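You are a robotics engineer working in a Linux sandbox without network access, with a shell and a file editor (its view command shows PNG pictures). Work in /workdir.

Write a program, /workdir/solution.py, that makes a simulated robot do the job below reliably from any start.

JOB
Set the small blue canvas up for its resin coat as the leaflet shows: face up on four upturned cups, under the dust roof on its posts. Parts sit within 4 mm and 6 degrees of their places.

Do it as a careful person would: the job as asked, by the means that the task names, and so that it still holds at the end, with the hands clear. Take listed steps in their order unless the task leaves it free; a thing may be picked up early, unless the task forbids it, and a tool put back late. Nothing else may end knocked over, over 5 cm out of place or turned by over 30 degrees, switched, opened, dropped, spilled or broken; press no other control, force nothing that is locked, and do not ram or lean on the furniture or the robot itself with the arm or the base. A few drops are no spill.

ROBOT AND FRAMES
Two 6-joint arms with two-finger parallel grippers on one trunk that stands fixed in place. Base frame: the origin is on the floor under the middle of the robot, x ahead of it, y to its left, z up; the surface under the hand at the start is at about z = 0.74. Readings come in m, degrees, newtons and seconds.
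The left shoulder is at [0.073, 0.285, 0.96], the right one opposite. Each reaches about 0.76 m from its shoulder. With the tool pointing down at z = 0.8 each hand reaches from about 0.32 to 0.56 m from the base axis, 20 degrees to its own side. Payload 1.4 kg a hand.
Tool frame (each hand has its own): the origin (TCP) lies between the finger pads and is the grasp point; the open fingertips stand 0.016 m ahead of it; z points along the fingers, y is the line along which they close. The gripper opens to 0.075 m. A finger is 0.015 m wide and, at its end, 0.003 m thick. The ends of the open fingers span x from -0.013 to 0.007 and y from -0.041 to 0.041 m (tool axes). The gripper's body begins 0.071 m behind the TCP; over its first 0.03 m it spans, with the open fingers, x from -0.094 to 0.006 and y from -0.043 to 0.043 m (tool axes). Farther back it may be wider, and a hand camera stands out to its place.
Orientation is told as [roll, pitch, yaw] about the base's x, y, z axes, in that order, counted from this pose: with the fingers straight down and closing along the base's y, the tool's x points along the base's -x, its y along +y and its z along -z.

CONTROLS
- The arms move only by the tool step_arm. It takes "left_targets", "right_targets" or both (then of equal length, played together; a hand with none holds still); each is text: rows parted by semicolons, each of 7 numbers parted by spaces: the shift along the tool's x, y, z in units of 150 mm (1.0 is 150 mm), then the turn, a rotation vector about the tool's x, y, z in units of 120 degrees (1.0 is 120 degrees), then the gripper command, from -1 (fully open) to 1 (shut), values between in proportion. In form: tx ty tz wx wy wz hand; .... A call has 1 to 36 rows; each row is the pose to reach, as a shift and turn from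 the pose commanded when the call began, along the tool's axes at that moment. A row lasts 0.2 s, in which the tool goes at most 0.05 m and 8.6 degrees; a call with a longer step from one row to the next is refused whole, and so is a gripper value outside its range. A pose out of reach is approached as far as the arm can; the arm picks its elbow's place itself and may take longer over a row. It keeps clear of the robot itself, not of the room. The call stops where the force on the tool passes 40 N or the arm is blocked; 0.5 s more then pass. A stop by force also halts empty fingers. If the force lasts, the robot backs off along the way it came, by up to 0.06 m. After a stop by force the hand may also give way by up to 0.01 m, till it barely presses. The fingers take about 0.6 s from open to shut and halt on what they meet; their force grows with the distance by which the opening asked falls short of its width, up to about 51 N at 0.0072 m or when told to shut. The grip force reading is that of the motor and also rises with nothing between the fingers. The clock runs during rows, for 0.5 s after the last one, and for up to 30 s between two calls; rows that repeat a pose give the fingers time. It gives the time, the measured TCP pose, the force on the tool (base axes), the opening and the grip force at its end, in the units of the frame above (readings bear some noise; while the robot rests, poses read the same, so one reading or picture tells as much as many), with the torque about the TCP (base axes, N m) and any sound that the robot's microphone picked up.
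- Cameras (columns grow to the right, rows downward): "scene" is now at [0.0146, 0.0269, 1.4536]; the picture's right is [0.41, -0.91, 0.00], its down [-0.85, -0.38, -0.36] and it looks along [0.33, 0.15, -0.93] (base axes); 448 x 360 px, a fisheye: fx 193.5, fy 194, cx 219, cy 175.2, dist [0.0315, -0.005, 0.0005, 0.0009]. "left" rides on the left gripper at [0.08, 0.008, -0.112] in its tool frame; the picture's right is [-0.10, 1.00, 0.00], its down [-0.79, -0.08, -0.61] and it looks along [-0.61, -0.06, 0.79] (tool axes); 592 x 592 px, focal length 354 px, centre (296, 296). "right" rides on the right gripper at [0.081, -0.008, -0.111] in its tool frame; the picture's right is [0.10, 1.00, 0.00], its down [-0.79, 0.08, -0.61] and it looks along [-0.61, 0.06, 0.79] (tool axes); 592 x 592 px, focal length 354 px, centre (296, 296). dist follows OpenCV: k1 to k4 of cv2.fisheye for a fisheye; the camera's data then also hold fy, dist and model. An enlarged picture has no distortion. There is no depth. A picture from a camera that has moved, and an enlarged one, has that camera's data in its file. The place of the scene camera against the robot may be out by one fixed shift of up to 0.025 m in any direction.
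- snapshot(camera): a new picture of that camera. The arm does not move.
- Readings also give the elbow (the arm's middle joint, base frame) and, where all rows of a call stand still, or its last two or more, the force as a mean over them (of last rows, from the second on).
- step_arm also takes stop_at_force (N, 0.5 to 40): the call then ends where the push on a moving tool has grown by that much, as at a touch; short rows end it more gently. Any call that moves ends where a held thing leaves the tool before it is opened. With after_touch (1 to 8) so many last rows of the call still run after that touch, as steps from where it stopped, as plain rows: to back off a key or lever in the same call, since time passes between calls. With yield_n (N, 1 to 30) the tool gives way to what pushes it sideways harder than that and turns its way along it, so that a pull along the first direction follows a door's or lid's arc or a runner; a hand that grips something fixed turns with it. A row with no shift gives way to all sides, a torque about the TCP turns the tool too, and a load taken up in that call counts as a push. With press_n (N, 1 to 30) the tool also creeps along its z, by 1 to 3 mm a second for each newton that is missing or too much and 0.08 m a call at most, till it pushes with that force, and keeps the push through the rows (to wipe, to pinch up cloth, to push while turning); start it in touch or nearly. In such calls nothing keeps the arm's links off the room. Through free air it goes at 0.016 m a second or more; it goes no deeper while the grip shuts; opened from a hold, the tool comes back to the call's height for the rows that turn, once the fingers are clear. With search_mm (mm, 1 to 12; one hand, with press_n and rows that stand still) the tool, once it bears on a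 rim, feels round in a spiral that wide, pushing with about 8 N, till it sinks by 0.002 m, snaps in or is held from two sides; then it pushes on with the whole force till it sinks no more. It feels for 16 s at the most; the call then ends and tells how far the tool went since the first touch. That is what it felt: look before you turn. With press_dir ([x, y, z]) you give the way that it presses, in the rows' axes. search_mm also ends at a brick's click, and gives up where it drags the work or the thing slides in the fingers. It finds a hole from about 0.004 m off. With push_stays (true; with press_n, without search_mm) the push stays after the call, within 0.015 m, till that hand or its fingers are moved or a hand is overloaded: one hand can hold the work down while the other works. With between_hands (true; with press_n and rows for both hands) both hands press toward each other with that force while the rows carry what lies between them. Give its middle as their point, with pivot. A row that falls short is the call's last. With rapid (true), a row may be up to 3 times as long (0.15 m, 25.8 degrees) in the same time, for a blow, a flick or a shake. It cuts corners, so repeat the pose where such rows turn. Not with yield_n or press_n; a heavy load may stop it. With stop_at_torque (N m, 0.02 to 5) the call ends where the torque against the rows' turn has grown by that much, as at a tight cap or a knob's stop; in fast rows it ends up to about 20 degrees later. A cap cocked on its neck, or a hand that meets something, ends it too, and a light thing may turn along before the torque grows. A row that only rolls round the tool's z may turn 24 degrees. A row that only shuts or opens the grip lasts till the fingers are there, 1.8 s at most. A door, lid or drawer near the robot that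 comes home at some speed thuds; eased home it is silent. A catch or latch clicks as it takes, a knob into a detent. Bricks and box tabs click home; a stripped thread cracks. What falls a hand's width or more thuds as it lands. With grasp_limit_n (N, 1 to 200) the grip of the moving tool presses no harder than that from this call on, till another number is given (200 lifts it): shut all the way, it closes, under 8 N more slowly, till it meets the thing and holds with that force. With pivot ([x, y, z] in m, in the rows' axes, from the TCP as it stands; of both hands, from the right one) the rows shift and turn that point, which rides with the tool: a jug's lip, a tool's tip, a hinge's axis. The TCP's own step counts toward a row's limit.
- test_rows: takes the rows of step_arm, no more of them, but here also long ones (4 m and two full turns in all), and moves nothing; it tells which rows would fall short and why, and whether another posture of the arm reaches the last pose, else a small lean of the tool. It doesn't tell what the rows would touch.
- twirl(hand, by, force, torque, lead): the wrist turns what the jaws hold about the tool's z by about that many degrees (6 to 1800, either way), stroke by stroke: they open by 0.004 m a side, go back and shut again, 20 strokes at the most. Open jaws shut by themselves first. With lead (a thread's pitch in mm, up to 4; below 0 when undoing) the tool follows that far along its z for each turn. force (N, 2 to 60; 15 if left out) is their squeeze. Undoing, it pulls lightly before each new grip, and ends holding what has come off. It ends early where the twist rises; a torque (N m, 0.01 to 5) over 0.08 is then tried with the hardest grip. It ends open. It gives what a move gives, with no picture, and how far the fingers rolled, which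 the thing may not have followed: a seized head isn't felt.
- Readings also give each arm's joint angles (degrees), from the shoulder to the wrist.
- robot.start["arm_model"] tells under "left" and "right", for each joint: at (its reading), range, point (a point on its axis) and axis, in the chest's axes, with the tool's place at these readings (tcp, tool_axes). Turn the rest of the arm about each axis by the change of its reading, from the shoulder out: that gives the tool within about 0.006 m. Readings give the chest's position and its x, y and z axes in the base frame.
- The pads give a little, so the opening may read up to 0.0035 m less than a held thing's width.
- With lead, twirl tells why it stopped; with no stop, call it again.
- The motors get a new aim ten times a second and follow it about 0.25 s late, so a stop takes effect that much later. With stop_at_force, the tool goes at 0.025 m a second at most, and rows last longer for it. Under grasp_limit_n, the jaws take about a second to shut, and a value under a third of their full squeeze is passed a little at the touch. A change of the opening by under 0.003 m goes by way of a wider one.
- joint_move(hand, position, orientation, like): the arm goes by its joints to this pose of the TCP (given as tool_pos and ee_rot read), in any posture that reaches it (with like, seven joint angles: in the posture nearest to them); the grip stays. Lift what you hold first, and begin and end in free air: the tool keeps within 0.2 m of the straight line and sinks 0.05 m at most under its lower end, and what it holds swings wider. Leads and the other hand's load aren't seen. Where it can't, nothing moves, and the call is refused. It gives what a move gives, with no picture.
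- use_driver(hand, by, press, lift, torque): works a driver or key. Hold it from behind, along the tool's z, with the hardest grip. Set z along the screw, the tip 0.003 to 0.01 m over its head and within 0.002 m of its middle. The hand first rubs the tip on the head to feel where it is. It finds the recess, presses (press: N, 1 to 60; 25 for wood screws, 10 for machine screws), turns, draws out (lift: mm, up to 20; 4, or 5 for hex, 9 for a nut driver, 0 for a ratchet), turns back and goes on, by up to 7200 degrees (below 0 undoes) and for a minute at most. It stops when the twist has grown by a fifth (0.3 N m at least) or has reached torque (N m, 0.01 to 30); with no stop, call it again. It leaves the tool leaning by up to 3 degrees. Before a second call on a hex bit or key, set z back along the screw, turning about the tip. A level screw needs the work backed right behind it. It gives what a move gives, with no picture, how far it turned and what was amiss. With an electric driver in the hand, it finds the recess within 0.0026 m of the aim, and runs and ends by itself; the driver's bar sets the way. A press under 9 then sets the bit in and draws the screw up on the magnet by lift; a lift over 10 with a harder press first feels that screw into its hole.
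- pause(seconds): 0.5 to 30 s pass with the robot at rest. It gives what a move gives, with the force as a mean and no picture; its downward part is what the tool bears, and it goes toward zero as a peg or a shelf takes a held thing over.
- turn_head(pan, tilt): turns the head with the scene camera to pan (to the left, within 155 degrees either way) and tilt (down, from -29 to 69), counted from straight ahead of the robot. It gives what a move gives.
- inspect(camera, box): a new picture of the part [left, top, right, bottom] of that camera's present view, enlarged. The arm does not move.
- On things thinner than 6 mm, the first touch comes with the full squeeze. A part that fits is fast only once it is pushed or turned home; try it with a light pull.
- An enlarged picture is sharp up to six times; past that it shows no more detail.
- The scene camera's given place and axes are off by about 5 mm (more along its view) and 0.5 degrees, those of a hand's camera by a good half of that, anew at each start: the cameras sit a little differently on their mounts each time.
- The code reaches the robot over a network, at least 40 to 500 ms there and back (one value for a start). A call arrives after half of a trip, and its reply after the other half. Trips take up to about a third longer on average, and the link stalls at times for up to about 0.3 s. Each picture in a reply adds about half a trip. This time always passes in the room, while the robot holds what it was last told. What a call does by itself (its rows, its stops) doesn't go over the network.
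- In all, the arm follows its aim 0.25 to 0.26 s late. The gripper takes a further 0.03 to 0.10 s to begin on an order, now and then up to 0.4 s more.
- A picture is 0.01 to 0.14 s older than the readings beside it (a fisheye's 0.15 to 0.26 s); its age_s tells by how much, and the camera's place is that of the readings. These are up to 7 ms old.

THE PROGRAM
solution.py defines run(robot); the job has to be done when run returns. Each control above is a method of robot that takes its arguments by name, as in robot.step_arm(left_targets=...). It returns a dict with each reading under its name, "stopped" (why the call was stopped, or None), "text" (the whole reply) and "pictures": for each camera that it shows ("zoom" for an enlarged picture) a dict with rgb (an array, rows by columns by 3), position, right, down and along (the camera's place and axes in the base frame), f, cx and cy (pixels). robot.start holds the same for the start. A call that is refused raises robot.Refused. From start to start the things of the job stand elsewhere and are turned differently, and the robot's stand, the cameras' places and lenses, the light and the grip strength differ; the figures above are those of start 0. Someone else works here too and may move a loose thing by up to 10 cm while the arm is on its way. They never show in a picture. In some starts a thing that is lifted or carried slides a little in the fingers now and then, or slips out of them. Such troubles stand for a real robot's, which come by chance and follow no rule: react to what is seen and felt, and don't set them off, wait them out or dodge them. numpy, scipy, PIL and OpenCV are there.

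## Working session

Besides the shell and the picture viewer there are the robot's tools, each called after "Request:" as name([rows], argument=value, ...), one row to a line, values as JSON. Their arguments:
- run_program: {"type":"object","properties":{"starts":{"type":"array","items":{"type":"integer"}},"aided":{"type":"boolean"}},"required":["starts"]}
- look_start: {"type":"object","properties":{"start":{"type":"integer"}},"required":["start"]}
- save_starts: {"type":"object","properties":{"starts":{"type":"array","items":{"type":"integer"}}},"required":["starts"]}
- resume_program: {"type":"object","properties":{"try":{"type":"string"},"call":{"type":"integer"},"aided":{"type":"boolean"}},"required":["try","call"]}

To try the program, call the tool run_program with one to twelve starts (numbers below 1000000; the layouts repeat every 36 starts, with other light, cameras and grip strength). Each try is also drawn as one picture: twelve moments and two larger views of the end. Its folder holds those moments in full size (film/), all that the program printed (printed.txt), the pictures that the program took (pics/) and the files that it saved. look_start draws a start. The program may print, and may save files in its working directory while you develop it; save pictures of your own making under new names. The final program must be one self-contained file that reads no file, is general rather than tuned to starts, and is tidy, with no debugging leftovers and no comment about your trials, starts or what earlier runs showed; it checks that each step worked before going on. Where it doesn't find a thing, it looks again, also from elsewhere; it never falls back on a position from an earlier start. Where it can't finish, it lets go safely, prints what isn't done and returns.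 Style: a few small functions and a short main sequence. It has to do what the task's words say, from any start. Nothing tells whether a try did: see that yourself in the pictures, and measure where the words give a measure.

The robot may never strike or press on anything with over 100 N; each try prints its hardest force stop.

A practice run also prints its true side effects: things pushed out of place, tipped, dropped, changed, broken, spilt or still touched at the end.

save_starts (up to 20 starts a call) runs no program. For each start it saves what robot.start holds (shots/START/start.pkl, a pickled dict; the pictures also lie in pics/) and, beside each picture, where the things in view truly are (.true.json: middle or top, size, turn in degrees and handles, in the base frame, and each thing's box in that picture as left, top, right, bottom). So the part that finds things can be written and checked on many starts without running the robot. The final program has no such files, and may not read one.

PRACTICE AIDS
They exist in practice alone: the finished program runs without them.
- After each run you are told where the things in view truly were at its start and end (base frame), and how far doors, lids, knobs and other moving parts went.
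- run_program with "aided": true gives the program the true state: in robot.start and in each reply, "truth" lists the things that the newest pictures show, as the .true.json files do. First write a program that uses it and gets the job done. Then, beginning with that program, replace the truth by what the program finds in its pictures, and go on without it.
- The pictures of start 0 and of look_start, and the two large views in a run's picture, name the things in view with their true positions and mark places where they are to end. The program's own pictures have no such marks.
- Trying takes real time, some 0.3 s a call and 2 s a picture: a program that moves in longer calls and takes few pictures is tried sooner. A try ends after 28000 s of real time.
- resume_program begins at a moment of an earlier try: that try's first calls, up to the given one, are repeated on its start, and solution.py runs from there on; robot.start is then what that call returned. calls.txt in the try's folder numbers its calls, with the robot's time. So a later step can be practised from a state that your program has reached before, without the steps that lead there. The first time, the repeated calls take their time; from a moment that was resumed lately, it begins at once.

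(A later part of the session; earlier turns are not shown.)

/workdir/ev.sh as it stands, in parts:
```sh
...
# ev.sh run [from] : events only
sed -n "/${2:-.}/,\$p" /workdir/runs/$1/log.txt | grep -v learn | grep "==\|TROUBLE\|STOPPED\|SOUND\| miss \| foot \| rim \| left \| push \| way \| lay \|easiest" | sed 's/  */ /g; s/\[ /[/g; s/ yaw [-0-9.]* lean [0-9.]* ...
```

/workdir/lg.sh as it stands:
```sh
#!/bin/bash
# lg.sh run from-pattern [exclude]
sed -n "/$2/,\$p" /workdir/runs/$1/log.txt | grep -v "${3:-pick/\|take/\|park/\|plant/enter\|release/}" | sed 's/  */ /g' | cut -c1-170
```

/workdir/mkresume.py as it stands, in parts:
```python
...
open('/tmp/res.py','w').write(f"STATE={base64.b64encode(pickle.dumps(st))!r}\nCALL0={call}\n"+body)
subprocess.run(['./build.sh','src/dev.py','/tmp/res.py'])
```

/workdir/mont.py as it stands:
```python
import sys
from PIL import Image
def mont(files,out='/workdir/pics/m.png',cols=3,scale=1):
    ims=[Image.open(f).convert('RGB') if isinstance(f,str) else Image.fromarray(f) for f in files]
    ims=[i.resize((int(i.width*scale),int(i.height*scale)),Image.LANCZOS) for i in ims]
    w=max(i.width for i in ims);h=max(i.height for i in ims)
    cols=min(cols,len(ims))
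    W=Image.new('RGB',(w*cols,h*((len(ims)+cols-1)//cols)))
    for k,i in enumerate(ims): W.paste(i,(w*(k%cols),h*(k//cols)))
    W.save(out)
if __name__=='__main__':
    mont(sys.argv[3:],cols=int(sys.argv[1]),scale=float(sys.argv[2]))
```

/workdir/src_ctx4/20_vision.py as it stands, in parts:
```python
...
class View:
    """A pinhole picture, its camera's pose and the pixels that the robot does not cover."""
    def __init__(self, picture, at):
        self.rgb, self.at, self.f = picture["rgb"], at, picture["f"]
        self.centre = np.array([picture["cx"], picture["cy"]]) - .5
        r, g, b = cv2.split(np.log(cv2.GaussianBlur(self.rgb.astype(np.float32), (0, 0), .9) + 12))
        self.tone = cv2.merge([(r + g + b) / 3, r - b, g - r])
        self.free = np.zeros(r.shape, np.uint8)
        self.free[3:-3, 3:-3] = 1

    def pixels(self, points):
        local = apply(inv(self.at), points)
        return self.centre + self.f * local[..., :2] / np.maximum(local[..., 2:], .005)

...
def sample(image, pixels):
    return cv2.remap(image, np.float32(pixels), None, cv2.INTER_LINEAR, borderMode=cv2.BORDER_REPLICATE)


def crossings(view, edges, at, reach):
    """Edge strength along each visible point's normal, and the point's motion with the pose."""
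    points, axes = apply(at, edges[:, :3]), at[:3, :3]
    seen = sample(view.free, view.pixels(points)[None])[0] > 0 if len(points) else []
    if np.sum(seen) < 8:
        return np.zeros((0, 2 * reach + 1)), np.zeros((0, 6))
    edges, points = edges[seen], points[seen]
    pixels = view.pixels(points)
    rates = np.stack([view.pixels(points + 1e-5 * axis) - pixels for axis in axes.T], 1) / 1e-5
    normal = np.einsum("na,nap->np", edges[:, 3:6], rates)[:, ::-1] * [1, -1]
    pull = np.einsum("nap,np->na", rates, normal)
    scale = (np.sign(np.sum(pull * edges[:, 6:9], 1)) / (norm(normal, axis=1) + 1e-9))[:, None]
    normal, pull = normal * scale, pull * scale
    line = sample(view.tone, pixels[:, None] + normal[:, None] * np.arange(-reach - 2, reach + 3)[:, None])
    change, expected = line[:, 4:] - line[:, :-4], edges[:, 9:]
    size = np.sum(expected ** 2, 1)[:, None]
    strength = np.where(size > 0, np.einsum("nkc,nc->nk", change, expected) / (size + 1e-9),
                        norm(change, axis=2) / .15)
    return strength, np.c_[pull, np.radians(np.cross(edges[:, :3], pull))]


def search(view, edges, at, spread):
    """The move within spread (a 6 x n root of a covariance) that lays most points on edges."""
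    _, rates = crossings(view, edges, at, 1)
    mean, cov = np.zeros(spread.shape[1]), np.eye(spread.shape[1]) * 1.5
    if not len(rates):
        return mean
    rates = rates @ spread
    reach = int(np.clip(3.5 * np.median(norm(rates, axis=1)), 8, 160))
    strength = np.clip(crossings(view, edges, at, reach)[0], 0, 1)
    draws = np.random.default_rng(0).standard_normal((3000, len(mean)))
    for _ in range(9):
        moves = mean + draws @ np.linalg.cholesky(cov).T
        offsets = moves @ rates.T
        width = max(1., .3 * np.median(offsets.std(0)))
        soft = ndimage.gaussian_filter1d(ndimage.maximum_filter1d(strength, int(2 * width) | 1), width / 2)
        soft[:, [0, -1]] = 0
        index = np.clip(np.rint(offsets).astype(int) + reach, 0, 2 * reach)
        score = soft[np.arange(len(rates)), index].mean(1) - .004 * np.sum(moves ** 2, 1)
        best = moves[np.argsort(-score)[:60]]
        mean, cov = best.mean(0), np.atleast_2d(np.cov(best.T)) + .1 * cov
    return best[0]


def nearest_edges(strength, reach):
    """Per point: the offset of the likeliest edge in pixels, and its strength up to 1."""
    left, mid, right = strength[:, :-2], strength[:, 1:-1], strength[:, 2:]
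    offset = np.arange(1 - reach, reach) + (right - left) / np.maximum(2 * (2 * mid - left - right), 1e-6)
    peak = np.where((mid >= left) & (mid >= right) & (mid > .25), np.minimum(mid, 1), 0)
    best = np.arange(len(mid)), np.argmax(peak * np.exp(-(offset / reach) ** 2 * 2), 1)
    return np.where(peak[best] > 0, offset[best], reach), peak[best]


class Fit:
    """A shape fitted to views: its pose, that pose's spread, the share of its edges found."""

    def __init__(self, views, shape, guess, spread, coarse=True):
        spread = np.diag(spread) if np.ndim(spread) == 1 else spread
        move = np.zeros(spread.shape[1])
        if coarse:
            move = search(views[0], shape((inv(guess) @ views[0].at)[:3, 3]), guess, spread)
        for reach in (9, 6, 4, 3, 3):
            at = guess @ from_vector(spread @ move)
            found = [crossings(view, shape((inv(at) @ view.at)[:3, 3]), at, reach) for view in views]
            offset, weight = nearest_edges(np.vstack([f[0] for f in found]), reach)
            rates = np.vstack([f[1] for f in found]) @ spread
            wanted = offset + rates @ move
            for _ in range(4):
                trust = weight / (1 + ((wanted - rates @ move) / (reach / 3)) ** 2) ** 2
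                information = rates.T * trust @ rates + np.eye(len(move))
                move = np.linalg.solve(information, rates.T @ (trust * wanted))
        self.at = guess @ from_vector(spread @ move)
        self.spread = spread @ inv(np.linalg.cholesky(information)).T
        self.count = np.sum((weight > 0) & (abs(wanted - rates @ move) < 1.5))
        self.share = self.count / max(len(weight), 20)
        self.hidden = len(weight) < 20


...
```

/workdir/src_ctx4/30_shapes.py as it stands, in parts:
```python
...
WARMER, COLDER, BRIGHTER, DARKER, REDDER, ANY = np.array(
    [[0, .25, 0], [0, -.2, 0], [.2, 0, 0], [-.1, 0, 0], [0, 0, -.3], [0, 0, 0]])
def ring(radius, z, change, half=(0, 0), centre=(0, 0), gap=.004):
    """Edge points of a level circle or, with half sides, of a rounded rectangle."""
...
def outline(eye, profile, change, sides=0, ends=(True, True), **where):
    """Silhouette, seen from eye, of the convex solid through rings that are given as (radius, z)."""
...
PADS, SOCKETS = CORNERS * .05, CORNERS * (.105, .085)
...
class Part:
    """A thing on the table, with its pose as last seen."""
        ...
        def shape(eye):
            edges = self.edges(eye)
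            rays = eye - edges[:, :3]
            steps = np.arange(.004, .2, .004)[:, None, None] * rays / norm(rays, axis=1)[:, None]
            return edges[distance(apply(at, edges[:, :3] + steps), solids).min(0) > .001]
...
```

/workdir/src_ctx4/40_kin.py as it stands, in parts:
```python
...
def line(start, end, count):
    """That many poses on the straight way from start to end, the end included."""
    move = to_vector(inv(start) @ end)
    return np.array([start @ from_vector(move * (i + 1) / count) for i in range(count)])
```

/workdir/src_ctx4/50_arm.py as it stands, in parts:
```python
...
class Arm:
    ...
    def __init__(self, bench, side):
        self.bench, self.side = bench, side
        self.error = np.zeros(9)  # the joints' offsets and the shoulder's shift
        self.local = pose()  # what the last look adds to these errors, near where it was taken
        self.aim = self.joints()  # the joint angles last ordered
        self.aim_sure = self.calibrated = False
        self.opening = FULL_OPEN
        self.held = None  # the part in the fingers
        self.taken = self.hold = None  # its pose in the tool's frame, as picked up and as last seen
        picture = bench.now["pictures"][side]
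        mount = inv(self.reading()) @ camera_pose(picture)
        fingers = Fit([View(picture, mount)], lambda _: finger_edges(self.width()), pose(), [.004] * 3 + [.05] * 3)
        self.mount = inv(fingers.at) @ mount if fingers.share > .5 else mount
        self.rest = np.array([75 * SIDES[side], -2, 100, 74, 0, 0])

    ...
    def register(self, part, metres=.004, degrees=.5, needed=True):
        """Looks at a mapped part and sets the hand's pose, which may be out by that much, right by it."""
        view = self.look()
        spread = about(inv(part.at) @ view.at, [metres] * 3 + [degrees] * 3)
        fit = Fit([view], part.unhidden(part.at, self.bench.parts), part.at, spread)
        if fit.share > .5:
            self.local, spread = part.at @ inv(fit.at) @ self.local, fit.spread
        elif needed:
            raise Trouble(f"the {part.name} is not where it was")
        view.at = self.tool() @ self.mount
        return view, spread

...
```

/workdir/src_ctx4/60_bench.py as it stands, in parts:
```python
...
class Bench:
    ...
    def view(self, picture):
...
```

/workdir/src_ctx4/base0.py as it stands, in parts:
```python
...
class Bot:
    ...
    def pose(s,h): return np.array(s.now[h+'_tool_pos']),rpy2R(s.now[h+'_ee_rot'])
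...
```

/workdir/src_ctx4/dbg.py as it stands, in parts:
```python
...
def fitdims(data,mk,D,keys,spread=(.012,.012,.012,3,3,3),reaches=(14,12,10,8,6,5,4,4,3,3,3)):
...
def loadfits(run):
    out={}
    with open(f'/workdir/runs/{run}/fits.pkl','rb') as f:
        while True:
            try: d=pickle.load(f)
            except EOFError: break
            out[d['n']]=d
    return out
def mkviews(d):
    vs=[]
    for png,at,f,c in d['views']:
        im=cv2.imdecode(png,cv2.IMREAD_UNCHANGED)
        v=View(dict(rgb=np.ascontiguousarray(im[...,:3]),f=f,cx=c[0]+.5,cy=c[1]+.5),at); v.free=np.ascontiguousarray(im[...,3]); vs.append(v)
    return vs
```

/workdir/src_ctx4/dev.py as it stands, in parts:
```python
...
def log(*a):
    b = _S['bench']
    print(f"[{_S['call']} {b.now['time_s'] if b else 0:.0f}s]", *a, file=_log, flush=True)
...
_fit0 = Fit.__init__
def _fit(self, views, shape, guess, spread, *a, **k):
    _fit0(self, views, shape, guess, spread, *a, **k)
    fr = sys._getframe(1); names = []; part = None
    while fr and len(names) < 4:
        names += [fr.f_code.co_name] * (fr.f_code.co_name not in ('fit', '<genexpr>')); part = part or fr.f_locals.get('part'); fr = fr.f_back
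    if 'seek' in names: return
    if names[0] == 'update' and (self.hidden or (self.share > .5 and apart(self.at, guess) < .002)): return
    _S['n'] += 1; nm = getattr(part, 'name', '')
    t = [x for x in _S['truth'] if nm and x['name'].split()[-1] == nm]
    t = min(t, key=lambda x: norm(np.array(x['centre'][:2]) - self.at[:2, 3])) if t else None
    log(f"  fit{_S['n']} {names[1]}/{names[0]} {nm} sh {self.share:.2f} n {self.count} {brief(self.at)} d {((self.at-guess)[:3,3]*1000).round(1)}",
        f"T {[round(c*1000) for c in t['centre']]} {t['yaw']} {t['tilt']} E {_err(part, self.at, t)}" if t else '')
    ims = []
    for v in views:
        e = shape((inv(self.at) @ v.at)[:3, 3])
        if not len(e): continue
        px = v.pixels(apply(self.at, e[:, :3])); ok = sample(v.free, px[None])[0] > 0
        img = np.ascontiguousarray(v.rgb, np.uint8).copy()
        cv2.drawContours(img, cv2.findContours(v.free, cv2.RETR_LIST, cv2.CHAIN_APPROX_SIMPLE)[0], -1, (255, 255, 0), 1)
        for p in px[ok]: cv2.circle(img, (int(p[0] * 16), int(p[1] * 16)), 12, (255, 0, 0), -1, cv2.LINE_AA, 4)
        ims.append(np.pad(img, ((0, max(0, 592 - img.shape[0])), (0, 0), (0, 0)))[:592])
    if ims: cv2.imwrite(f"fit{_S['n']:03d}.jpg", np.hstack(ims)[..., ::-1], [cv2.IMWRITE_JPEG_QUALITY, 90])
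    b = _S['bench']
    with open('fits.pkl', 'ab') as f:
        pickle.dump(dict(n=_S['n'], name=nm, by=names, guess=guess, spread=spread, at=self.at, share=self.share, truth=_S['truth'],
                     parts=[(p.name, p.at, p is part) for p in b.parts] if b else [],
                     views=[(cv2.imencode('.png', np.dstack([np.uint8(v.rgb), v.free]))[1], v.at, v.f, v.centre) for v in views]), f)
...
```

View /workdir/pics/m.png

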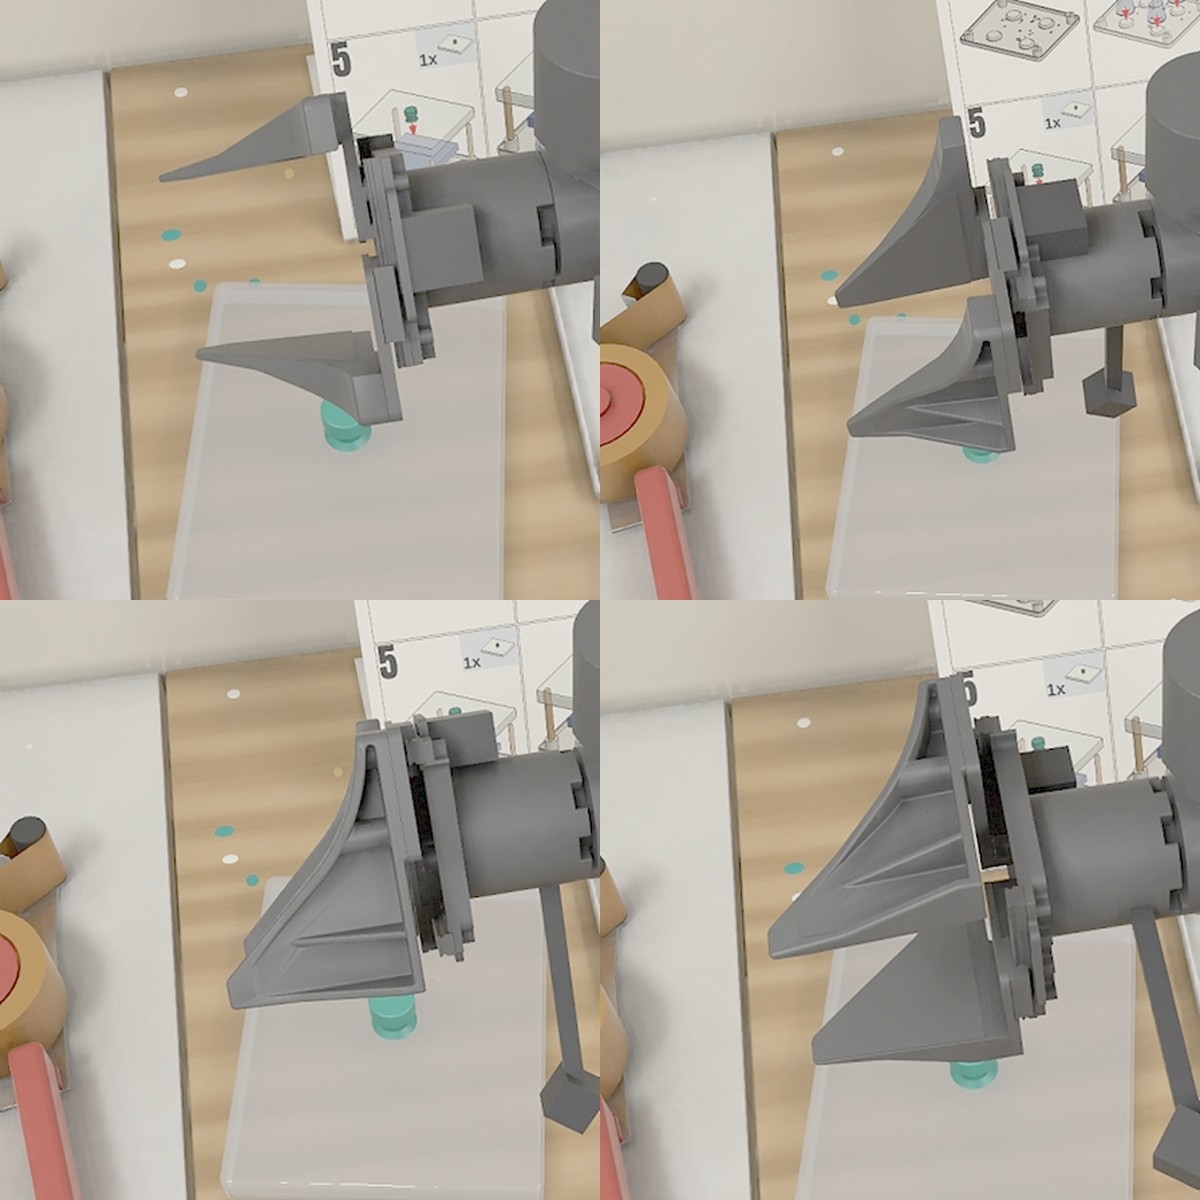

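```bash
cd /workdir; cat b8.py; for r in 028_start16 028_start21; do echo $r; ./lg.sh $r "== post" "zzz" | grep "== \|pick_from_above/register\|feel post\|miss\|foot\|rim\|plant post" | sed 's/yaw [-0-9.]* //; s/T \[[^]]*\] [-0-9.]* /tilt /; s/ d \[[^]]*\]//; s/align.feel post//;s/pick_from_above.register/reg/; s/^\[[0-9]* [0-9]*s\]//' | awk '/== /{printf "\n"} {printf "%s;",$0}' | sed 's/n \([0-9]*\) \[[^]]*\]/n\1/g; s/\[ /[/g' | cut -c1-1500; echo; done
```

```text
from lay import *
slants = np.arange(-40, 41, 5)[:, None]
grasps = (shift(.012 - CANVAS_HALF, 0, CANVAS_THICK / 2) @ turn("z", slants) @ turn("y", 90)
              @ turn("z", np.array([90, -90])) @ inv(PINCH)).reshape(-1, 4, 4)
def one(n):
    b=fake(n); tray=b.the('tray'); cv=b.the('canvas'); cv.place=shift(z=.049)
    b.parts=[p for p in b.parts if p.name!='cup']+[Part('cup',tray.at@shift(*c,FLOOR)) for c in PADS]
    out=f'{n:2d}'
    for arm in b.arms.values():
        h,w=edge_ways(arm,cv.at,grasps,13); t,w2=edge_ways(arm,b.goal(cv),grasps,12)
        c=h+t+np.repeat(slants / 25, 2) ** 2; i=c.argmin()
        out+=f' | {arm.side[0]} {c[i]:5.0f} sl {np.repeat(slants,2)[i]:3d} f{i%2}'
        for way in (w[i],w2[i]):
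            u,s=tipping(*way)[1][[0,-1]]@grasps[i]; q=arm.solve(np.array([u@OUTSIDE,u,s]))
            out+=f'  {yaw(way[0]):4.0f} p{way[1]:2d} s{arm.slack(q).min():3.0f} c{arm.clearance(q,arm.obstacles(cv),FULL_OPEN).min()*1000:3.0f}'
    return out
from multiprocessing import Pool
for o in Pool(4).map(one,range(24)): print(o)
028_start16

 == post [461.5 -684.4 744. ] lean 0.0 -> [595.7 -201.6 744. ] yaw 87.5 lean 0.0; fit101 reg post sh 0.97 n56 lean 0.6 tilt 0 E [-34.7 -9.6 -0.3]; fit102 reg post sh 0.86 n50 lean 0.2 tilt 0 E [-39.8 -6.2 -1. ]; fit104  sh 0.84 n32 lean 1.5 tilt 2 E [6.7 2.7 -6.3]; fit106  sh 0.58 n21 lean 2.0 tilt 2 E [3.3 1.1 -2.8]; fit108  sh 0.92 n35 lean 1.2 tilt 1 E [5.9 3. -6. ]; fit110  sh 0.68 n25 lean 1.6 tilt 1 E [3.4 2. -2.6]; miss [-2.4 1.8 0.5]; fit112  sh 0.79 n30 lean 1.3 tilt 1 E [6.2 2.2 -6. ]; fit114  sh 0.61 n22 lean 3.1 tilt 1 E [3.1 1.1 -0.4]; miss [-3.3 -0.5 1.7]; fit116  sh 0.68 n26 lean 1.3 tilt 1 E [6.3 2.7 -5.3]; fit118  sh 0.64 n23 lean 2.7 tilt 1 E [3. 1.6 -0. ]; miss [1.2 -0.2 -0.9]; fit120  sh 0.76 n29 lean 1.2 tilt 1 E [5.9 2.3 -6.7]; fit122  sh 0.67 n24 lean 3.1 tilt 1 E [2.1 1.1 -0.2]; miss [-1.1 1.2 0.9]; fit124  sh 0.74 n28 lean 1.5 tilt 1 E [6.2 2.8 -6.2]; fit126  sh 0.63 n17 lean 1.9 tilt 1 E [0.9 0.7 0.4]; miss [-2.5 -1. -2.6]; fit128  sh 0.82 n31 lean 1.4 tilt 1 E [5.4 2.9 -5.6]; fit130  sh 0.73 n27 lean 1.8 tilt 1 E [0.7 1.2 0.4]; miss [1.7 -0.3 1.5]; foot [0.4 -0.6 -5.7];
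 == post [505. -680. 744.] lean 0.0 -> [586.9 -410.9 744. ] yaw 87.7 lean 0.0; fit134 reg post sh 0.98 n57 lean 0.4 tilt 0 E [-35.6 -7.9 0.2]; fit135 reg post sh 0.98 n57 lean 0.2 tilt 0 E [-42.2 -6. 1.2]; fit137  sh 0.87 n33 lean 1.2 tilt 0 E [7.2 -0.1 -4.5]; fit139  sh 0.59 n22 lean 1.7 tilt 0 E [4.5 -0.2 -1.4]; fit141  sh 0.74 n28 lean 1.2 tilt 1 E [10.1 -0.9 -6.8]; fit143  sh 0.52 n14 lean 1.8 tilt 1 E [6.4 -0.1 -2. ]; miss [-1.9 1.4 -5. ]; fit145  sh 0.82 n31 lean 0.6 tilt 1 E [8. -0.5 -4.3]; fit147  sh 0.59 n22 lean 1.5 tilt 1 E [5.6 -0.2 -1. ]; miss [-0.6 1. 0. ]; foot [1.8 -0.1 -5.4];
 == post [548.8 -676.3 744. ] lean 0.0 -> [425.4 -194. 744. ] yaw 87.5 lean 0.0; fit151 reg post sh 1.00 n58 lean 0.4 tilt 0 E [-33.8 -9.4 0.2]; fit152 reg post sh 1.00 n58 lean 0.3 tilt 0 E [-40.3 -4.5 1.7]; fit154  sh 0.88 n37 lean 1.8 tilt 0 E [4. 6.3 -5. ]; fit156  sh 0.68 n23 lean 1.5 tilt 0 E [0.2 0.6 0.8]; fit158  sh 0.98 n41 lean 0.6 tilt 1 E [4.3 6.5 -4.9]; fit160  sh 0.56 n22 lean 1.0 tilt 1 E [6.1 9.1 -8.7]; miss [4.7 10.5 -11.7]; fit162  sh 0.93 n39 lean 0.3 tilt 1 E [4.5 6.3 -4.3]; fit164  sh 0.74 n25 lean 0.7 tilt 1 E [0.1 0.1 1.1]; miss [-6.3 -7.9 7.1]; fit166  sh 0.90 n38 lean 0.3 tilt 1 E [3.8 6.7 -4.9]; fit168  sh 0.64 n21 lean 0.6 tilt 1 E [0. 1.3 0.9]; miss [-0.1 -1.9 1.9]; fit170  sh 0.88 n37 lean 0.2 tilt 1 E [4.1 6.8 -5.2]; fit172  sh 0.67 n22 lean 0.5 tilt 1 E [0.2 1.3 0.6]; miss [0.3 0.2 0.6]; foot [0.2 -0.4 -7.7];
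 == post [590.5 -669.9 744. ] lean 0.0 -> [416.1 -403.9 744. ] yaw 87.5 lean 0.0; fit178 reg post sh 1.00 n58 lean 0.4 tilt 0 E [10.5 -5.2 1.2]; fit179 reg post sh 1.00 n57 lean 0.4 tilt 0 E [2.2 -1.9 2.9]; fit181  sh 1.00 n40 lean 3.7 tilt 2 E [6.9 0.3 -1.6]; fit183  sh 0.46 n16 lean 5.0 tilt 2 E [4. -0.3 1.6]; fit185  sh 1.00 n40 lean 1.3 tilt 4 E [1. 0.4 1.3]; fit187  sh 0.68 n27 lean 1.0 tilt 4 E [2.4 0.6 1.8]; miss [-2.1 3. -1.2]; fit189  sh 1.00 n40 lean 1.2 tilt 4 E [-0.8 0.1 3.4]; fit191  sh 0.67 n24 lean 1.9 tilt 4 E [-1.2 -0. 3.3]; miss [-2.9 0.2 0.3]; fit193  sh 0.97 n39 lean 1.1 tilt 4 E [0.9 0. 2.9]; fit195  sh 0.69 n24 lean 1.3 tilt 4 E [0.1 -0.1 3.3]; miss [1.7 -1.1 1.3]; fit197  sh 1.00 n40 lean 0.8 tilt 4 E [-1. 0.5 4.1]; fit199  sh 0.75 n27 lean 1.6 tilt 4 E [-0.8 0.5 3.4]; miss [-0.9 1.6 0.4]; fit201  sh 1.00 n40 lean 1.0 tilt 4 E [-2.6 -0.2 6.2]; fit203  sh 0.72 n26 lean 2.6 tilt 4 E [-2.7 -0.2 5. ]; miss [-1.7 0.2 1. ]; fit205  sh 1.00 n40 lean 0.9 tilt 4 E [0. -0.4 3.6]; fit207  sh 0.67 n24 lean 1.5 tilt 4 E [-0.1 -0.5 3.2]; miss [1.5 -0.3 -0.8]; foot [6.3 -1.7 -0.2]; fit209 move/plant post sh 1.00 n40 lean 2.9 tilt 7 E [0.7 2.5 -0.1]; rim [6.1 -1.8 -0. ]; foot [0.7 1.2 0.1]; fit211 move/plant post sh 1.00 n40 lean 2.9 tilt 7 E [6.3 4.4 -0.1]; rim [0.7 1.1 0. ]; foot [-14.8 3.4 -11.3];
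 == post [432.2 -425.6 744. ] lean 0.0 -> [441.1 -407.9 744. ] yaw 44.1 lean 0.0; fit224 reg post sh 0.42 n31 lean 0.4 tilt 0 E [37.3 -16.9 14.5];
 == post [432.2 -425.6 744. ] lean 0.0 -> [441.1 -407.9 744. ] yaw 74.1 lean 0.0; fit225 reg post sh 0.44 n32 lean 0.3 tilt 0 E [36.2 -17.7 17. ];
 == post [432.2 -425.6 744. ] lean 0.0 -> [441.1 -407.9 744. ] yaw 74.1 lean 0.0; fit226 reg post sh 0.32 n23 lean 0.4 tilt 0 E [39. -18.1 13.1];
 == post [432.2 -425.6 744. ] lean 0.0 -> [441.1 -407.9 744. ] yaw 74.1 lean 0.0; fit227 reg post sh 0.34 n25 lean 0.4 tilt 0 E [37.8 -18.5 14.1];
 == post [432.2 -425.6 744. ] lean 0.0 -> [441.1 -407.9 744. ] yaw 74.1 lean 0.0; fit228 reg post sh 0.45 n33 lean 0.4 tilt 0 E [37.3 -16.9 15.4];
 == post [432.2 -425.6 744. ] lean 0.0 -> [441.1 -407.9 744. ] yaw 74.1 lean 0.0; fit229 reg post sh 0.37 n27 lean 0.4 tilt 0 E [35.2 -17.4 19.3];

028_start21

 == post [386.4 -347.9 744. ] lean 0.0 -> [463.9 127.2 744. ] yaw 92.6 lean 0.0; fit105 reg post sh 0.85 n50 lean 0.7 tilt 0 E [1.1 -1.5 -4. ]; fit106 reg post sh 1.00 n59 lean 0.4 tilt 0 E [-40.5 2.5 0.7]; fit108  sh 0.95 n37 lean 2.1 tilt 2 E [3.9 6. -5.2]; fit110  sh 0.50 n11 lean 2.4 tilt 2 E [-0.2 0.8 0.7]; fit112  sh 0.65 n13 lean 2.8 tilt 0 E [2.8 8.1 -2.1]; fit114  sh 0.40 n8 lean 3.2 tilt 0 E [2.5 10.2 -1.9]; miss [9.8 4.3 -9. ]; fit116  sh 0.75 n15 lean 2.9 tilt 0 E [4.4 7.5 -2.4]; fit118  sh 0.59 n16 lean 2.4 tilt 0 E [-3.2 9.4 -8.1]; miss [-6.6 3.4 -7.1]; fit120  sh 0.85 n17 lean 2.7 tilt 0 E [4.7 7.8 -2.6]; fit122  sh 0.52 n11 lean 1.3 tilt 0 E [3. 3.1 -5.1]; miss [5.1 -7. -0.1]; fit124  sh 0.91 n20 lean 2.4 tilt 0 E [4.2 7.7 -1.7]; fit126  sh 0.52 n15 lean 2.3 tilt 0 E [-6.1 8. -9. ]; miss [-8.4 2.9 -4. ]; fit128  sh 1.00 n22 lean 2.6 tilt 0 E [3.7 7.1 -2. ]; fit130  sh 0.95 n21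 lean 1.8 tilt 0 E [1.6 -0.5 -4.1]; miss [6.1 -8.3 4. ]; fit132  sh 0.83 n25 lean 2.4 tilt 0 E [2.7 7.4 -1.9]; fit134  sh 0.85 n17 lean 1.7 tilt 0 E [1. 0.2 -4.9]; miss [1.6 -0.9 0.1]; foot [3. 0.4 -3.4]; fit136 move/plant post sh 0.65 n13 lean 2.0 tilt 1 E [-0.3 4.2 -1. ]; rim [1.6 2.9 -0. ]; foot [-0.6 -2.9 -3.4]; fit138 move/plant post sh 0.60 n12 lean 2.1 tilt 0 E [-1.2 2.6 -1.1]; rim [-2.1 -1. -0. ]; foot [3.1 -2.3 -4.2]; fit140 move/plant post sh 0.60 n12 lean 2.1 tilt 1 E [0.7 2.3 -0.1]; rim [1.7 -0. -0. ]; foot [1.7 -1.2 -4.3]; fit142 move/plant post sh 0.50 n10 lean 2.2 tilt 1 E 
 == post [134.1 -503.1 935.9] lean 33.2 -> [463.9 127.2 744. ] yaw 56.6 lean 0.0; fit145  sh 0.95 n37 lean 1.3 tilt 2 E [3.8 6.5 -5.5]; fit147  sh 0.65 n17 lean 2.2 tilt 2 E [-0.7 0.4 1.1]; fit149  sh 0.70 n14 lean 2.4 tilt 0 E [5.4 6.7 -2.9]; fit151  sh 1.00 n21 lean 0.9 tilt 0 E [3.2 1.9 -5.9]; miss [6. -1.8 -10.9]; fit153  sh 0.85 n17 lean 2.6 tilt 0 E [5.8 6.7 -1.9]; fit155  sh 0.82 n18 lean 1.3 tilt 0 E [2.8 1.3 -5.3]; miss [0. -0.3 -5.3]; fit157  sh 0.84 n26 lean 1.3 tilt 0 E [5.4 6.2 -4.1]; fit159  sh 0.78 n18 lean 0.9 tilt 0 E [2.6 1.5 -6.4]; miss [1.4 -0.4 -0.4]; fit161  sh 0.88 n22 lean 1.6 tilt 0 E [3.9 6.2 -3. ]; fit163  sh 0.86 n19 lean 1.2 tilt 0 E [1.2 1. -5.7]; miss [-0.6 -0.7 -1.7]; foot [0. -0.2 -5.8];
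 == post [430.1 -349.3 744. ] lean 0.0 -> [293.6 119.3 744. ] yaw 92.7 lean 0.0; fit167 reg post sh 0.98 n58 lean 0.7 tilt 0 E [-41.3 -0.3 -4.9]; fit168 reg post sh 0.97 n57 lean 0.1 tilt 0 E [0.6 1.2 0. ]; fit170  sh 0.74 n28 lean 2.8 tilt 2 E [1.3 4.6 -4.2]; fit172  sh 0.93 n25 lean 3.3 tilt 2 E [0.6 3. -1.7]; fit174  sh 0.77 n30 lean 0.4 tilt 1 E [1.7 4.1 -3.5]; fit176  sh 0.55 n11 lean 1.4 tilt 1 E [1.4 2.8 -0.7]; miss [1.6 -2.5 -5.7]; fit178  sh 0.85 n33 lean 0.4 tilt 1 E [1.5 5.1 -3.3]; fit180  sh 0.50 n10 lean 1.5 tilt 1 E [1.2 2.9 -0.5]; miss [0.5 0.5 -0.5]; foot [0.3 -0. -10.5];
 == post [474.2 -352.8 744. ] lean 0.0 -> [474.1 -83.1 744. ] yaw 92.4 lean 0.0; fit189 reg post sh 0.97 n56 lean 0.5 tilt 0 E [-41.3 -1.2 -7.6]; fit190 reg post sh 0.95 n55 lean 0.2 tilt 0 E [-1.6 -0.3 -1.8]; fit192  sh 0.77 n27 lean 0.5 tilt 1 E [0.4 1.7 -2.5]; fit194  sh 1.00 n34 lean 0.5 tilt 1 E [-0.2 0.7 -0.7]; fit196  sh 0.78 n28 lean 0.9 tilt 1 E [0.9 2. -2.8]; fit198  sh 0.94 n32 lean 1.6 tilt 1 E [0.8 1.9 -0.5]; miss [0.2 -3.5 -2.5]; fit200  sh 0.92 n33 lean 1.1 tilt 1 E [0.8 2.2 -3.6]; fit202  sh 0.88 n30 lean 1.5 tilt 1 E [0.3 1.5 -1. ]; miss [-0.3 -1.8 -3. ]; fit204  sh 0.97 n35 lean 0.9 tilt 0 E [1.3 2.8 -3.5]; fit206  sh 0.82 n28 lean 1.2 tilt 0 E [0.5 1.9 -0.7]; miss [0.2 -0. 0.4]; foot [-0.1 -0. -6. ];
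 == post [517.7 -356.4 744. ] lean 0.0 -> [304.4 -90.2 744. ] yaw 92.5 lean 0.0; fit212 reg post sh 0.95 n55 lean 0.5 tilt 0 E [1.5 -1.3 -6.7]; fit213 reg post sh 0.98 n57 lean 0.2 tilt 0 E [-1. 0.5 1.1]; fit215  sh 1.00 n36 lean 2.6 tilt 2 E [2.8 4.5 -4.5]; fit217  sh 0.90 n26 lean 3.0 tilt 2 E [0.7 2.6 1.3]; fit219  sh 0.97 n34 lean 0.3 tilt 2 E [1.2 3.1 -4.7]; fit221  sh 0.78 n21 lean 0.5 tilt 2 E [0.1 1.9 -1.1]; miss [-1.5 -2.1 -7.1]; fit223  sh 0.97 n35 lean 1.0 tilt 2 E [2.4 3.7 -5.6]; fit225  sh 0.50 n13 lean 1.2 tilt 2 E [1. 2.3 -0.1]; miss [1.3 -0.5 0.9]; fit227  sh 0.97 n35 lean 0.9 tilt 2 E [1.9 4.4 -4.8]; fit229  sh 0.59 n16 lean 1.2 tilt 2 E [0.6 3. 0.3]; miss [-0. -0.7 -0.7]; foot [-0.8 -0.2 -7. ];
 == roof [363.4 302.2 740. ] lean 0.0 -> [385. 18.4 845. ] yaw 92.6 lean 0.0; fit234 reg roof sh 1.00 n177 lean 0.4 tilt 0 E [-5. 3.1 -0.8]; fit235 reg roof sh 1.00 n161 lean 0.1 tilt 0 E [-1.6 -0.6 0.2]; miss [-3.3 1.2 -8.8]; miss [-1.1 0.6 -0.7];
```

```bash
cd /workdir && python3 mont.py 3 1 runs/028_start16/fit158.jpg runs/028_start16/fit160.jpg runs/028_start16/fit193.jpg runs/028_start21/fit120.jpg runs/028_start21/fit122.jpg runs/028_start16/fit209.jpg
```

```text
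(no output)
```

View /workdir/pics/m.png

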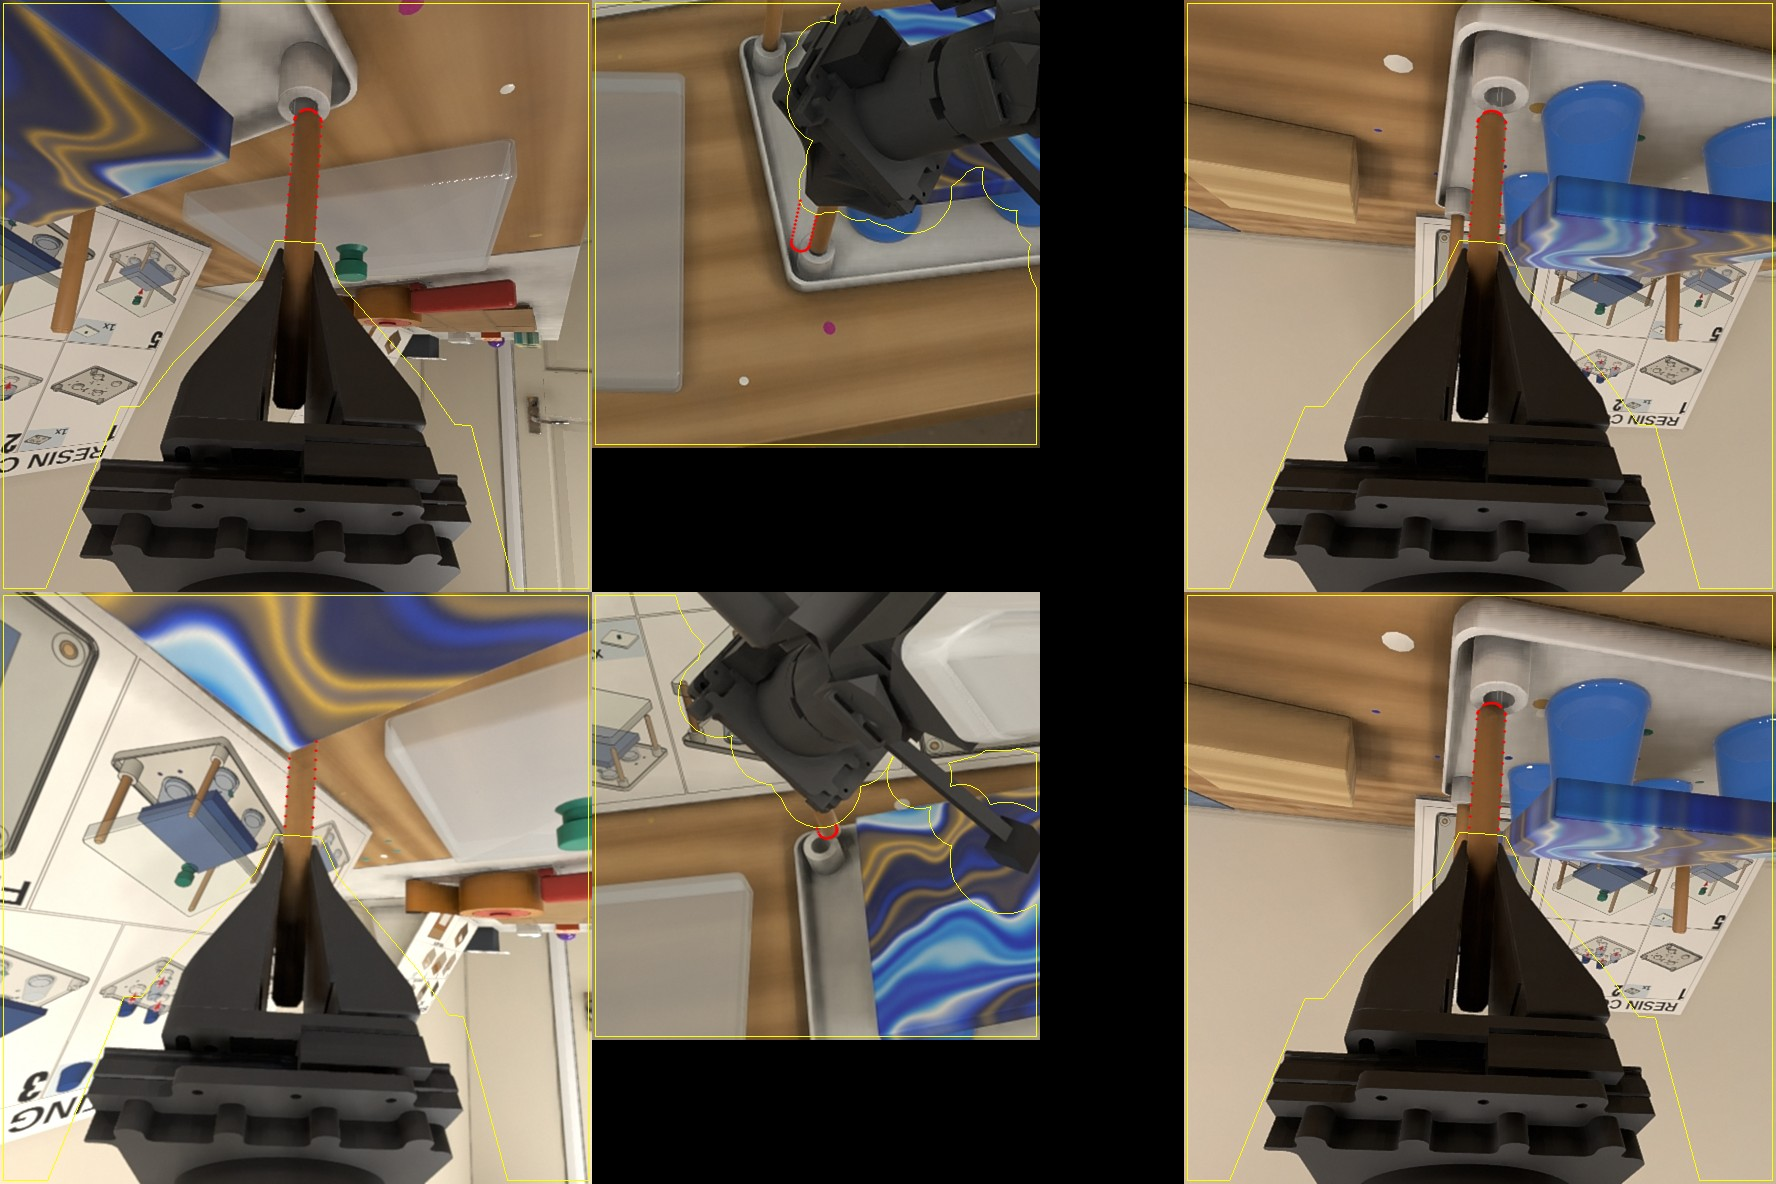

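```bash
cd /workdir && cat lib.py; sed -n 1,47p src/dbg.py; ls runs | tail -22 | tr '\n' ' '; nproc
```

```text
import glob,pickle,sys,json,time
for f in sorted(glob.glob('/workdir/src/[1-9]*.py'))+['/workdir/src/dbg.py']: exec(compile(open(f).read(),f,'exec'))
from mont import mont
np.set_printoptions(precision=2,suppress=True,linewidth=200)
MM=np.array([1000,1000,1000,1,1,1])
def campose(c): 
    u,_,vt=np.linalg.svd(np.array([c['right'],c['down'],c['along']]).T)
    return pose(c['position'],u@vt)
def draw(view,shape,at,img=None,col=(255,0,0)):
    img=view.rgb.copy() if img is None else img
    e=shape((inv(at)@view.at)[:3,3]); px=view.pixels(apply(at,e[:,:3]))
    ok=sample(view.free,px[None])[0]>0
    for p in px[ok]: cv2.circle(img,(int(p[0]*16),int(p[1]*16)),14,col,-1,cv2.LINE_AA,4)
    return img
def fitdims(data,mk,D,keys,spread=(.012,.012,.012,3,3,3),reaches=(14,12,10,8,6,5,4,4,3,3,3)):
    data=[list(d) for d in data]; D=dict(D); S=np.diag(spread); n=len(keys)
    for reach in reaches:
        A=[];b=[];W=[]
        for j,(v,at) in enumerate(data):
            eye=(inv(at)@v.at)[:3,3]; e=mk(D)(eye)
            seen=sample(v.free,v.pixels(apply(at,e[:,:3]))[None])[0]>0
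            st,rates=crossings(v,e,at,reach); off,w=nearest_edges(st,reach)
            J=np.zeros((len(off),n+6*len(data))); J[:,n+6*j:n+6*j+6]=rates@S
            for i,k in enumerate(keys):
                for eps in (1e-9,-1e-9):
                    e2=mk({**D,k:D[k]+eps})(eye)
                    if len(e2)==len(e): break
                J[:,i]=np.sum((e2-e)[seen,:3]/eps*rates[:,:3],1)*.002
            A.append(J);b.append(off);W.append(w)
        A=np.vstack(A);b=np.concatenate(b);W=np.concatenate(W);x=np.zeros(A.shape[1])
        for _ in range(5):
            t=W/(1+((b-A@x)/(reach/3))**2)**2
            H=A.T*t@A+np.eye(len(x)); x=np.linalg.solve(H,A.T@(t*b))
        for i,k in enumerate(keys): D[k]+=x[i]*.002
        for j,d in enumerate(data): d[1]=d[1]@from_vector(S@x[n+6*j:n+6*j+6])
    sd=np.sqrt(np.diag(inv(H)))
    print({k:(round(float(D[k])*1000,2),round(float(sd[i])*2,2)) for i,k in enumerate(keys)},np.mean(abs(b-A@x)<1.5))
    return D,data
def loadfits(run):
    out={}
    with open(f'/workdir/runs/{run}/fits.pkl','rb') as f:
        while True:
            try: d=pickle.load(f)
            except EOFError: break
            out[d['n']]=d
    return out
def mkviews(d):
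    vs=[]
    for png,at,f,c in d['views']:
        im=cv2.imdecode(png,cv2.IMREAD_UNCHANGED)
        v=View(dict(rgb=np.ascontiguousarray(im[...,:3]),f=f,cx=c[0]+.5,cy=c[1]+.5),at); v.free=np.ascontiguousarray(im[...,3]); vs.append(v)
    return vs
015_start0 016_start2 016_start3 016_start8 017_start0 018_start0 018_start5 019_start2 020_start2 021_start0 022_start0 023_start0 024_start0 025_start0 026_start0 027_start0 028_start0 028_start16 028_start21 028_start4 029_start16 030_start16 2
```

```bash
cd /workdir && python3 - <<'E'
import re
s=open('src/20_vision.py').read()
s=s.replace('''        r, g, b = cv2.split(np.log(cv2.GaussianBlur(self.rgb.astype(np.float32), (0, 0), .9) + 12))
''','''        self.smooth = cv2.GaussianBlur(self.rgb.astype(np.float32), (0, 0), .9)
        r, g, b = cv2.split(np.log(self.smooth + 12))
''')
s=s.replace('''    """Edge strength along each visible point's normal, and the point's motion with the pose."""''','''    """Along each visible point's normal: edge strength, the point's motion with the pose, and colour."""''')
s=s.replace("return np.zeros((0, 2 * reach + 1)), np.zeros((0, 6))","return np.zeros((0, 2 * reach + 1)), np.zeros((0, 6)), np.zeros((0, 2 * reach + 5, 3))")
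s=s.replace('''    line = sample(view.tone, pixels[:, None] + normal[:, None] * np.arange(-reach - 2, reach + 3)[:, None])
    change, expected = line[:, 4:] - line[:, :-4], edges[:, 9:]
''','''    across = pixels[:, None] + normal[:, None] * np.arange(-reach - 2, reach + 3)[:, None]
    tones = sample(view.tone, across)
    change, expected = tones[:, 4:] - tones[:, :-4], edges[:, 9:]
''')
s=s.replace("np.radians(np.cross(edges[:, :3], pull))]\n","np.radians(np.cross(edges[:, :3], pull))], sample(view.smooth, across)\n")
s=s.replace("_, rates = crossings(view, edges, at, 1)","rates = crossings(view, edges, at, 1)[1]")
a=s.index('def nearest_edges'); b=s.index('class Fit')
s=s[:a]+'''def nearest_edges(strength, colours, reach):
    """Per point: the offset of the likeliest edge in pixels, and its strength up to 1."""
    left, mid, right = strength[:, :-2], strength[:, 1:-1], strength[:, 2:]
    peak = np.where((mid >= left) & (mid >= right) & (mid > .25), np.minimum(mid, 1), 0)
    offset, rows = np.arange(1 - reach, reach), np.arange(len(peak))
    best = np.argmax(peak * np.exp(-(offset / reach) ** 2 * 2), 1)
    steps = [colours[rows, best + i + 3] - colours[rows, best + i + 1] for i in range(3)]
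    left, mid, right = (np.sum(step * steps[1], 1) for step in steps)
    fine = np.clip((right - left) / np.maximum(2 * (2 * mid - left - right), 1e-6), -1.2, 1.2)
    return np.where(peak[rows, best] > 0, offset[best] + fine, reach), peak[rows, best]


'''+s[b:]
s=s.replace('''    """A shape fitted to views: its pose''','''    """A shape fitted to a view: its pose''')
s=s.replace('''    def __init__(self, views, shape, guess, spread, coarse=True):
        spread = np.diag(spread) if np.ndim(spread) == 1 else spread
        move = np.zeros(spread.shape[1])
        if coarse:
            move = search(views[0], shape((inv(guess) @ views[0].at)[:3, 3]), guess, spread)
''','''    def __init__(self, view, shape, guess, spread):
        spread = np.diag(spread) if np.ndim(spread) == 1 else spread
        move = search(view, shape((inv(guess) @ view.at)[:3, 3]), guess, spread)
''')
s=s.replace('''            found = [crossings(view, shape((inv(at) @ view.at)[:3, 3]), at, reach) for view in views]
            offset, weight = nearest_edges(np.vstack([f[0] for f in found]), reach)
            rates = np.vstack([f[1] for f in found]) @ spread
''','''            strength, rates, colours = crossings(view, shape((inv(at) @ view.at)[:3, 3]), at, reach)
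            offset, weight = nearest_edges(strength, colours, reach)
            rates = rates @ spread
''')
open('src/20_vision.py','w').write(s)
import glob
for f in glob.glob('src/[5-8]*.py'):
    t=open(f).read(); t=t.replace('Fit([view],','Fit(view,').replace('Fit([View(picture, mount)],','Fit(View(picture, mount),'); open(f,'w').write(t)
t=open('src/dev.py').read(); t=t.replace('''def _fit(self, views, shape, guess, spread, *a, **k):
    _fit0(self, views, shape, guess, spread, *a, **k)''','''def _fit(self, view, shape, guess, spread):
    _fit0(self, view, shape, guess, spread); views = [view]'''); open('src/dev.py','w').write(t)
t=open('src/dbg.py').read(); t=t.replace("st,rates=crossings(v,e,at,reach); off,w=nearest_edges(st,reach)","st,rates,col=crossings(v,e,at,reach); off,w=nearest_edges(st,col,reach)"); open('src/dbg.py','w').write(t)
E
grep -n "Fit(\[" src/[1-9]*.py; cat > c1.py <<'E'
from lib import *
data=[];tr=[];cups=[];cv=[];rf=[]
for run in ['028_start16','028_start21','028_start0']:
    for n,d in loadfits(run).items():
        if d['views'][0][2]>500: continue
        ps=[Part(nm,at) for nm,at,me in d['parts'] if not me]
        if d['name']=='post' and d['by'][0]=='register' and d['share']>.94: data.append((mkviews(d)[0],d['at']))
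        if d['name']=='tray' and d['by'][1]=='calibrate': tr.append((mkviews(d)[0],d['at']))
        if d['name']=='cup' and d['by'][0]=='register' : cups.append((mkviews(d)[0],d['at']))
print(len(data),len(tr),len(cups))
mk=lambda D:lambda eye:np.vstack([outline(eye, [(.012, 0), (.012, D['h'])], WARMER, half=(D['hx'], D['hy']))]
                     + [ring(D['ri'], D['zs'], BRIGHTER, centre=c) for c in SOCKETS]
                     + [ring(D['ro'], D['zs'], DARKER, centre=c) for c in SOCKETS]
                     + [ring(D['rp'], D['zp'], DARKER, centre=c) for c in PADS])
D=dict(h=.014,hx=.113,hy=.093,ri=.0061,ro=.0116,zs=.026,rp=.0202,zp=.0076)
fitdims(tr,mk,D,list(D),reaches=(4,4,3,3,3))
print(d['truth'][0])
E
python3 c1.py
```

```text
14 20 26
{'h': (9.79, 0.16), 'hx': (112.85, 0.04), 'hy': (92.69, 0.04), 'ri': (6.09, 0.02), 'ro': (11.5, 0.02), 'zs': (21.81, 0.12), 'rp': (20.19, 0.03), 'zp': (3.67, 0.13)} 0.892079973489451
{'name': 'drip tray', 'centre': [0.414, 0.002, 0.753], 'size': [0.25, 0.21, 0.026], 'yaw': -88.0, 'tilt': 0, 'foot_top_z': [0.74, 0.766]}
```

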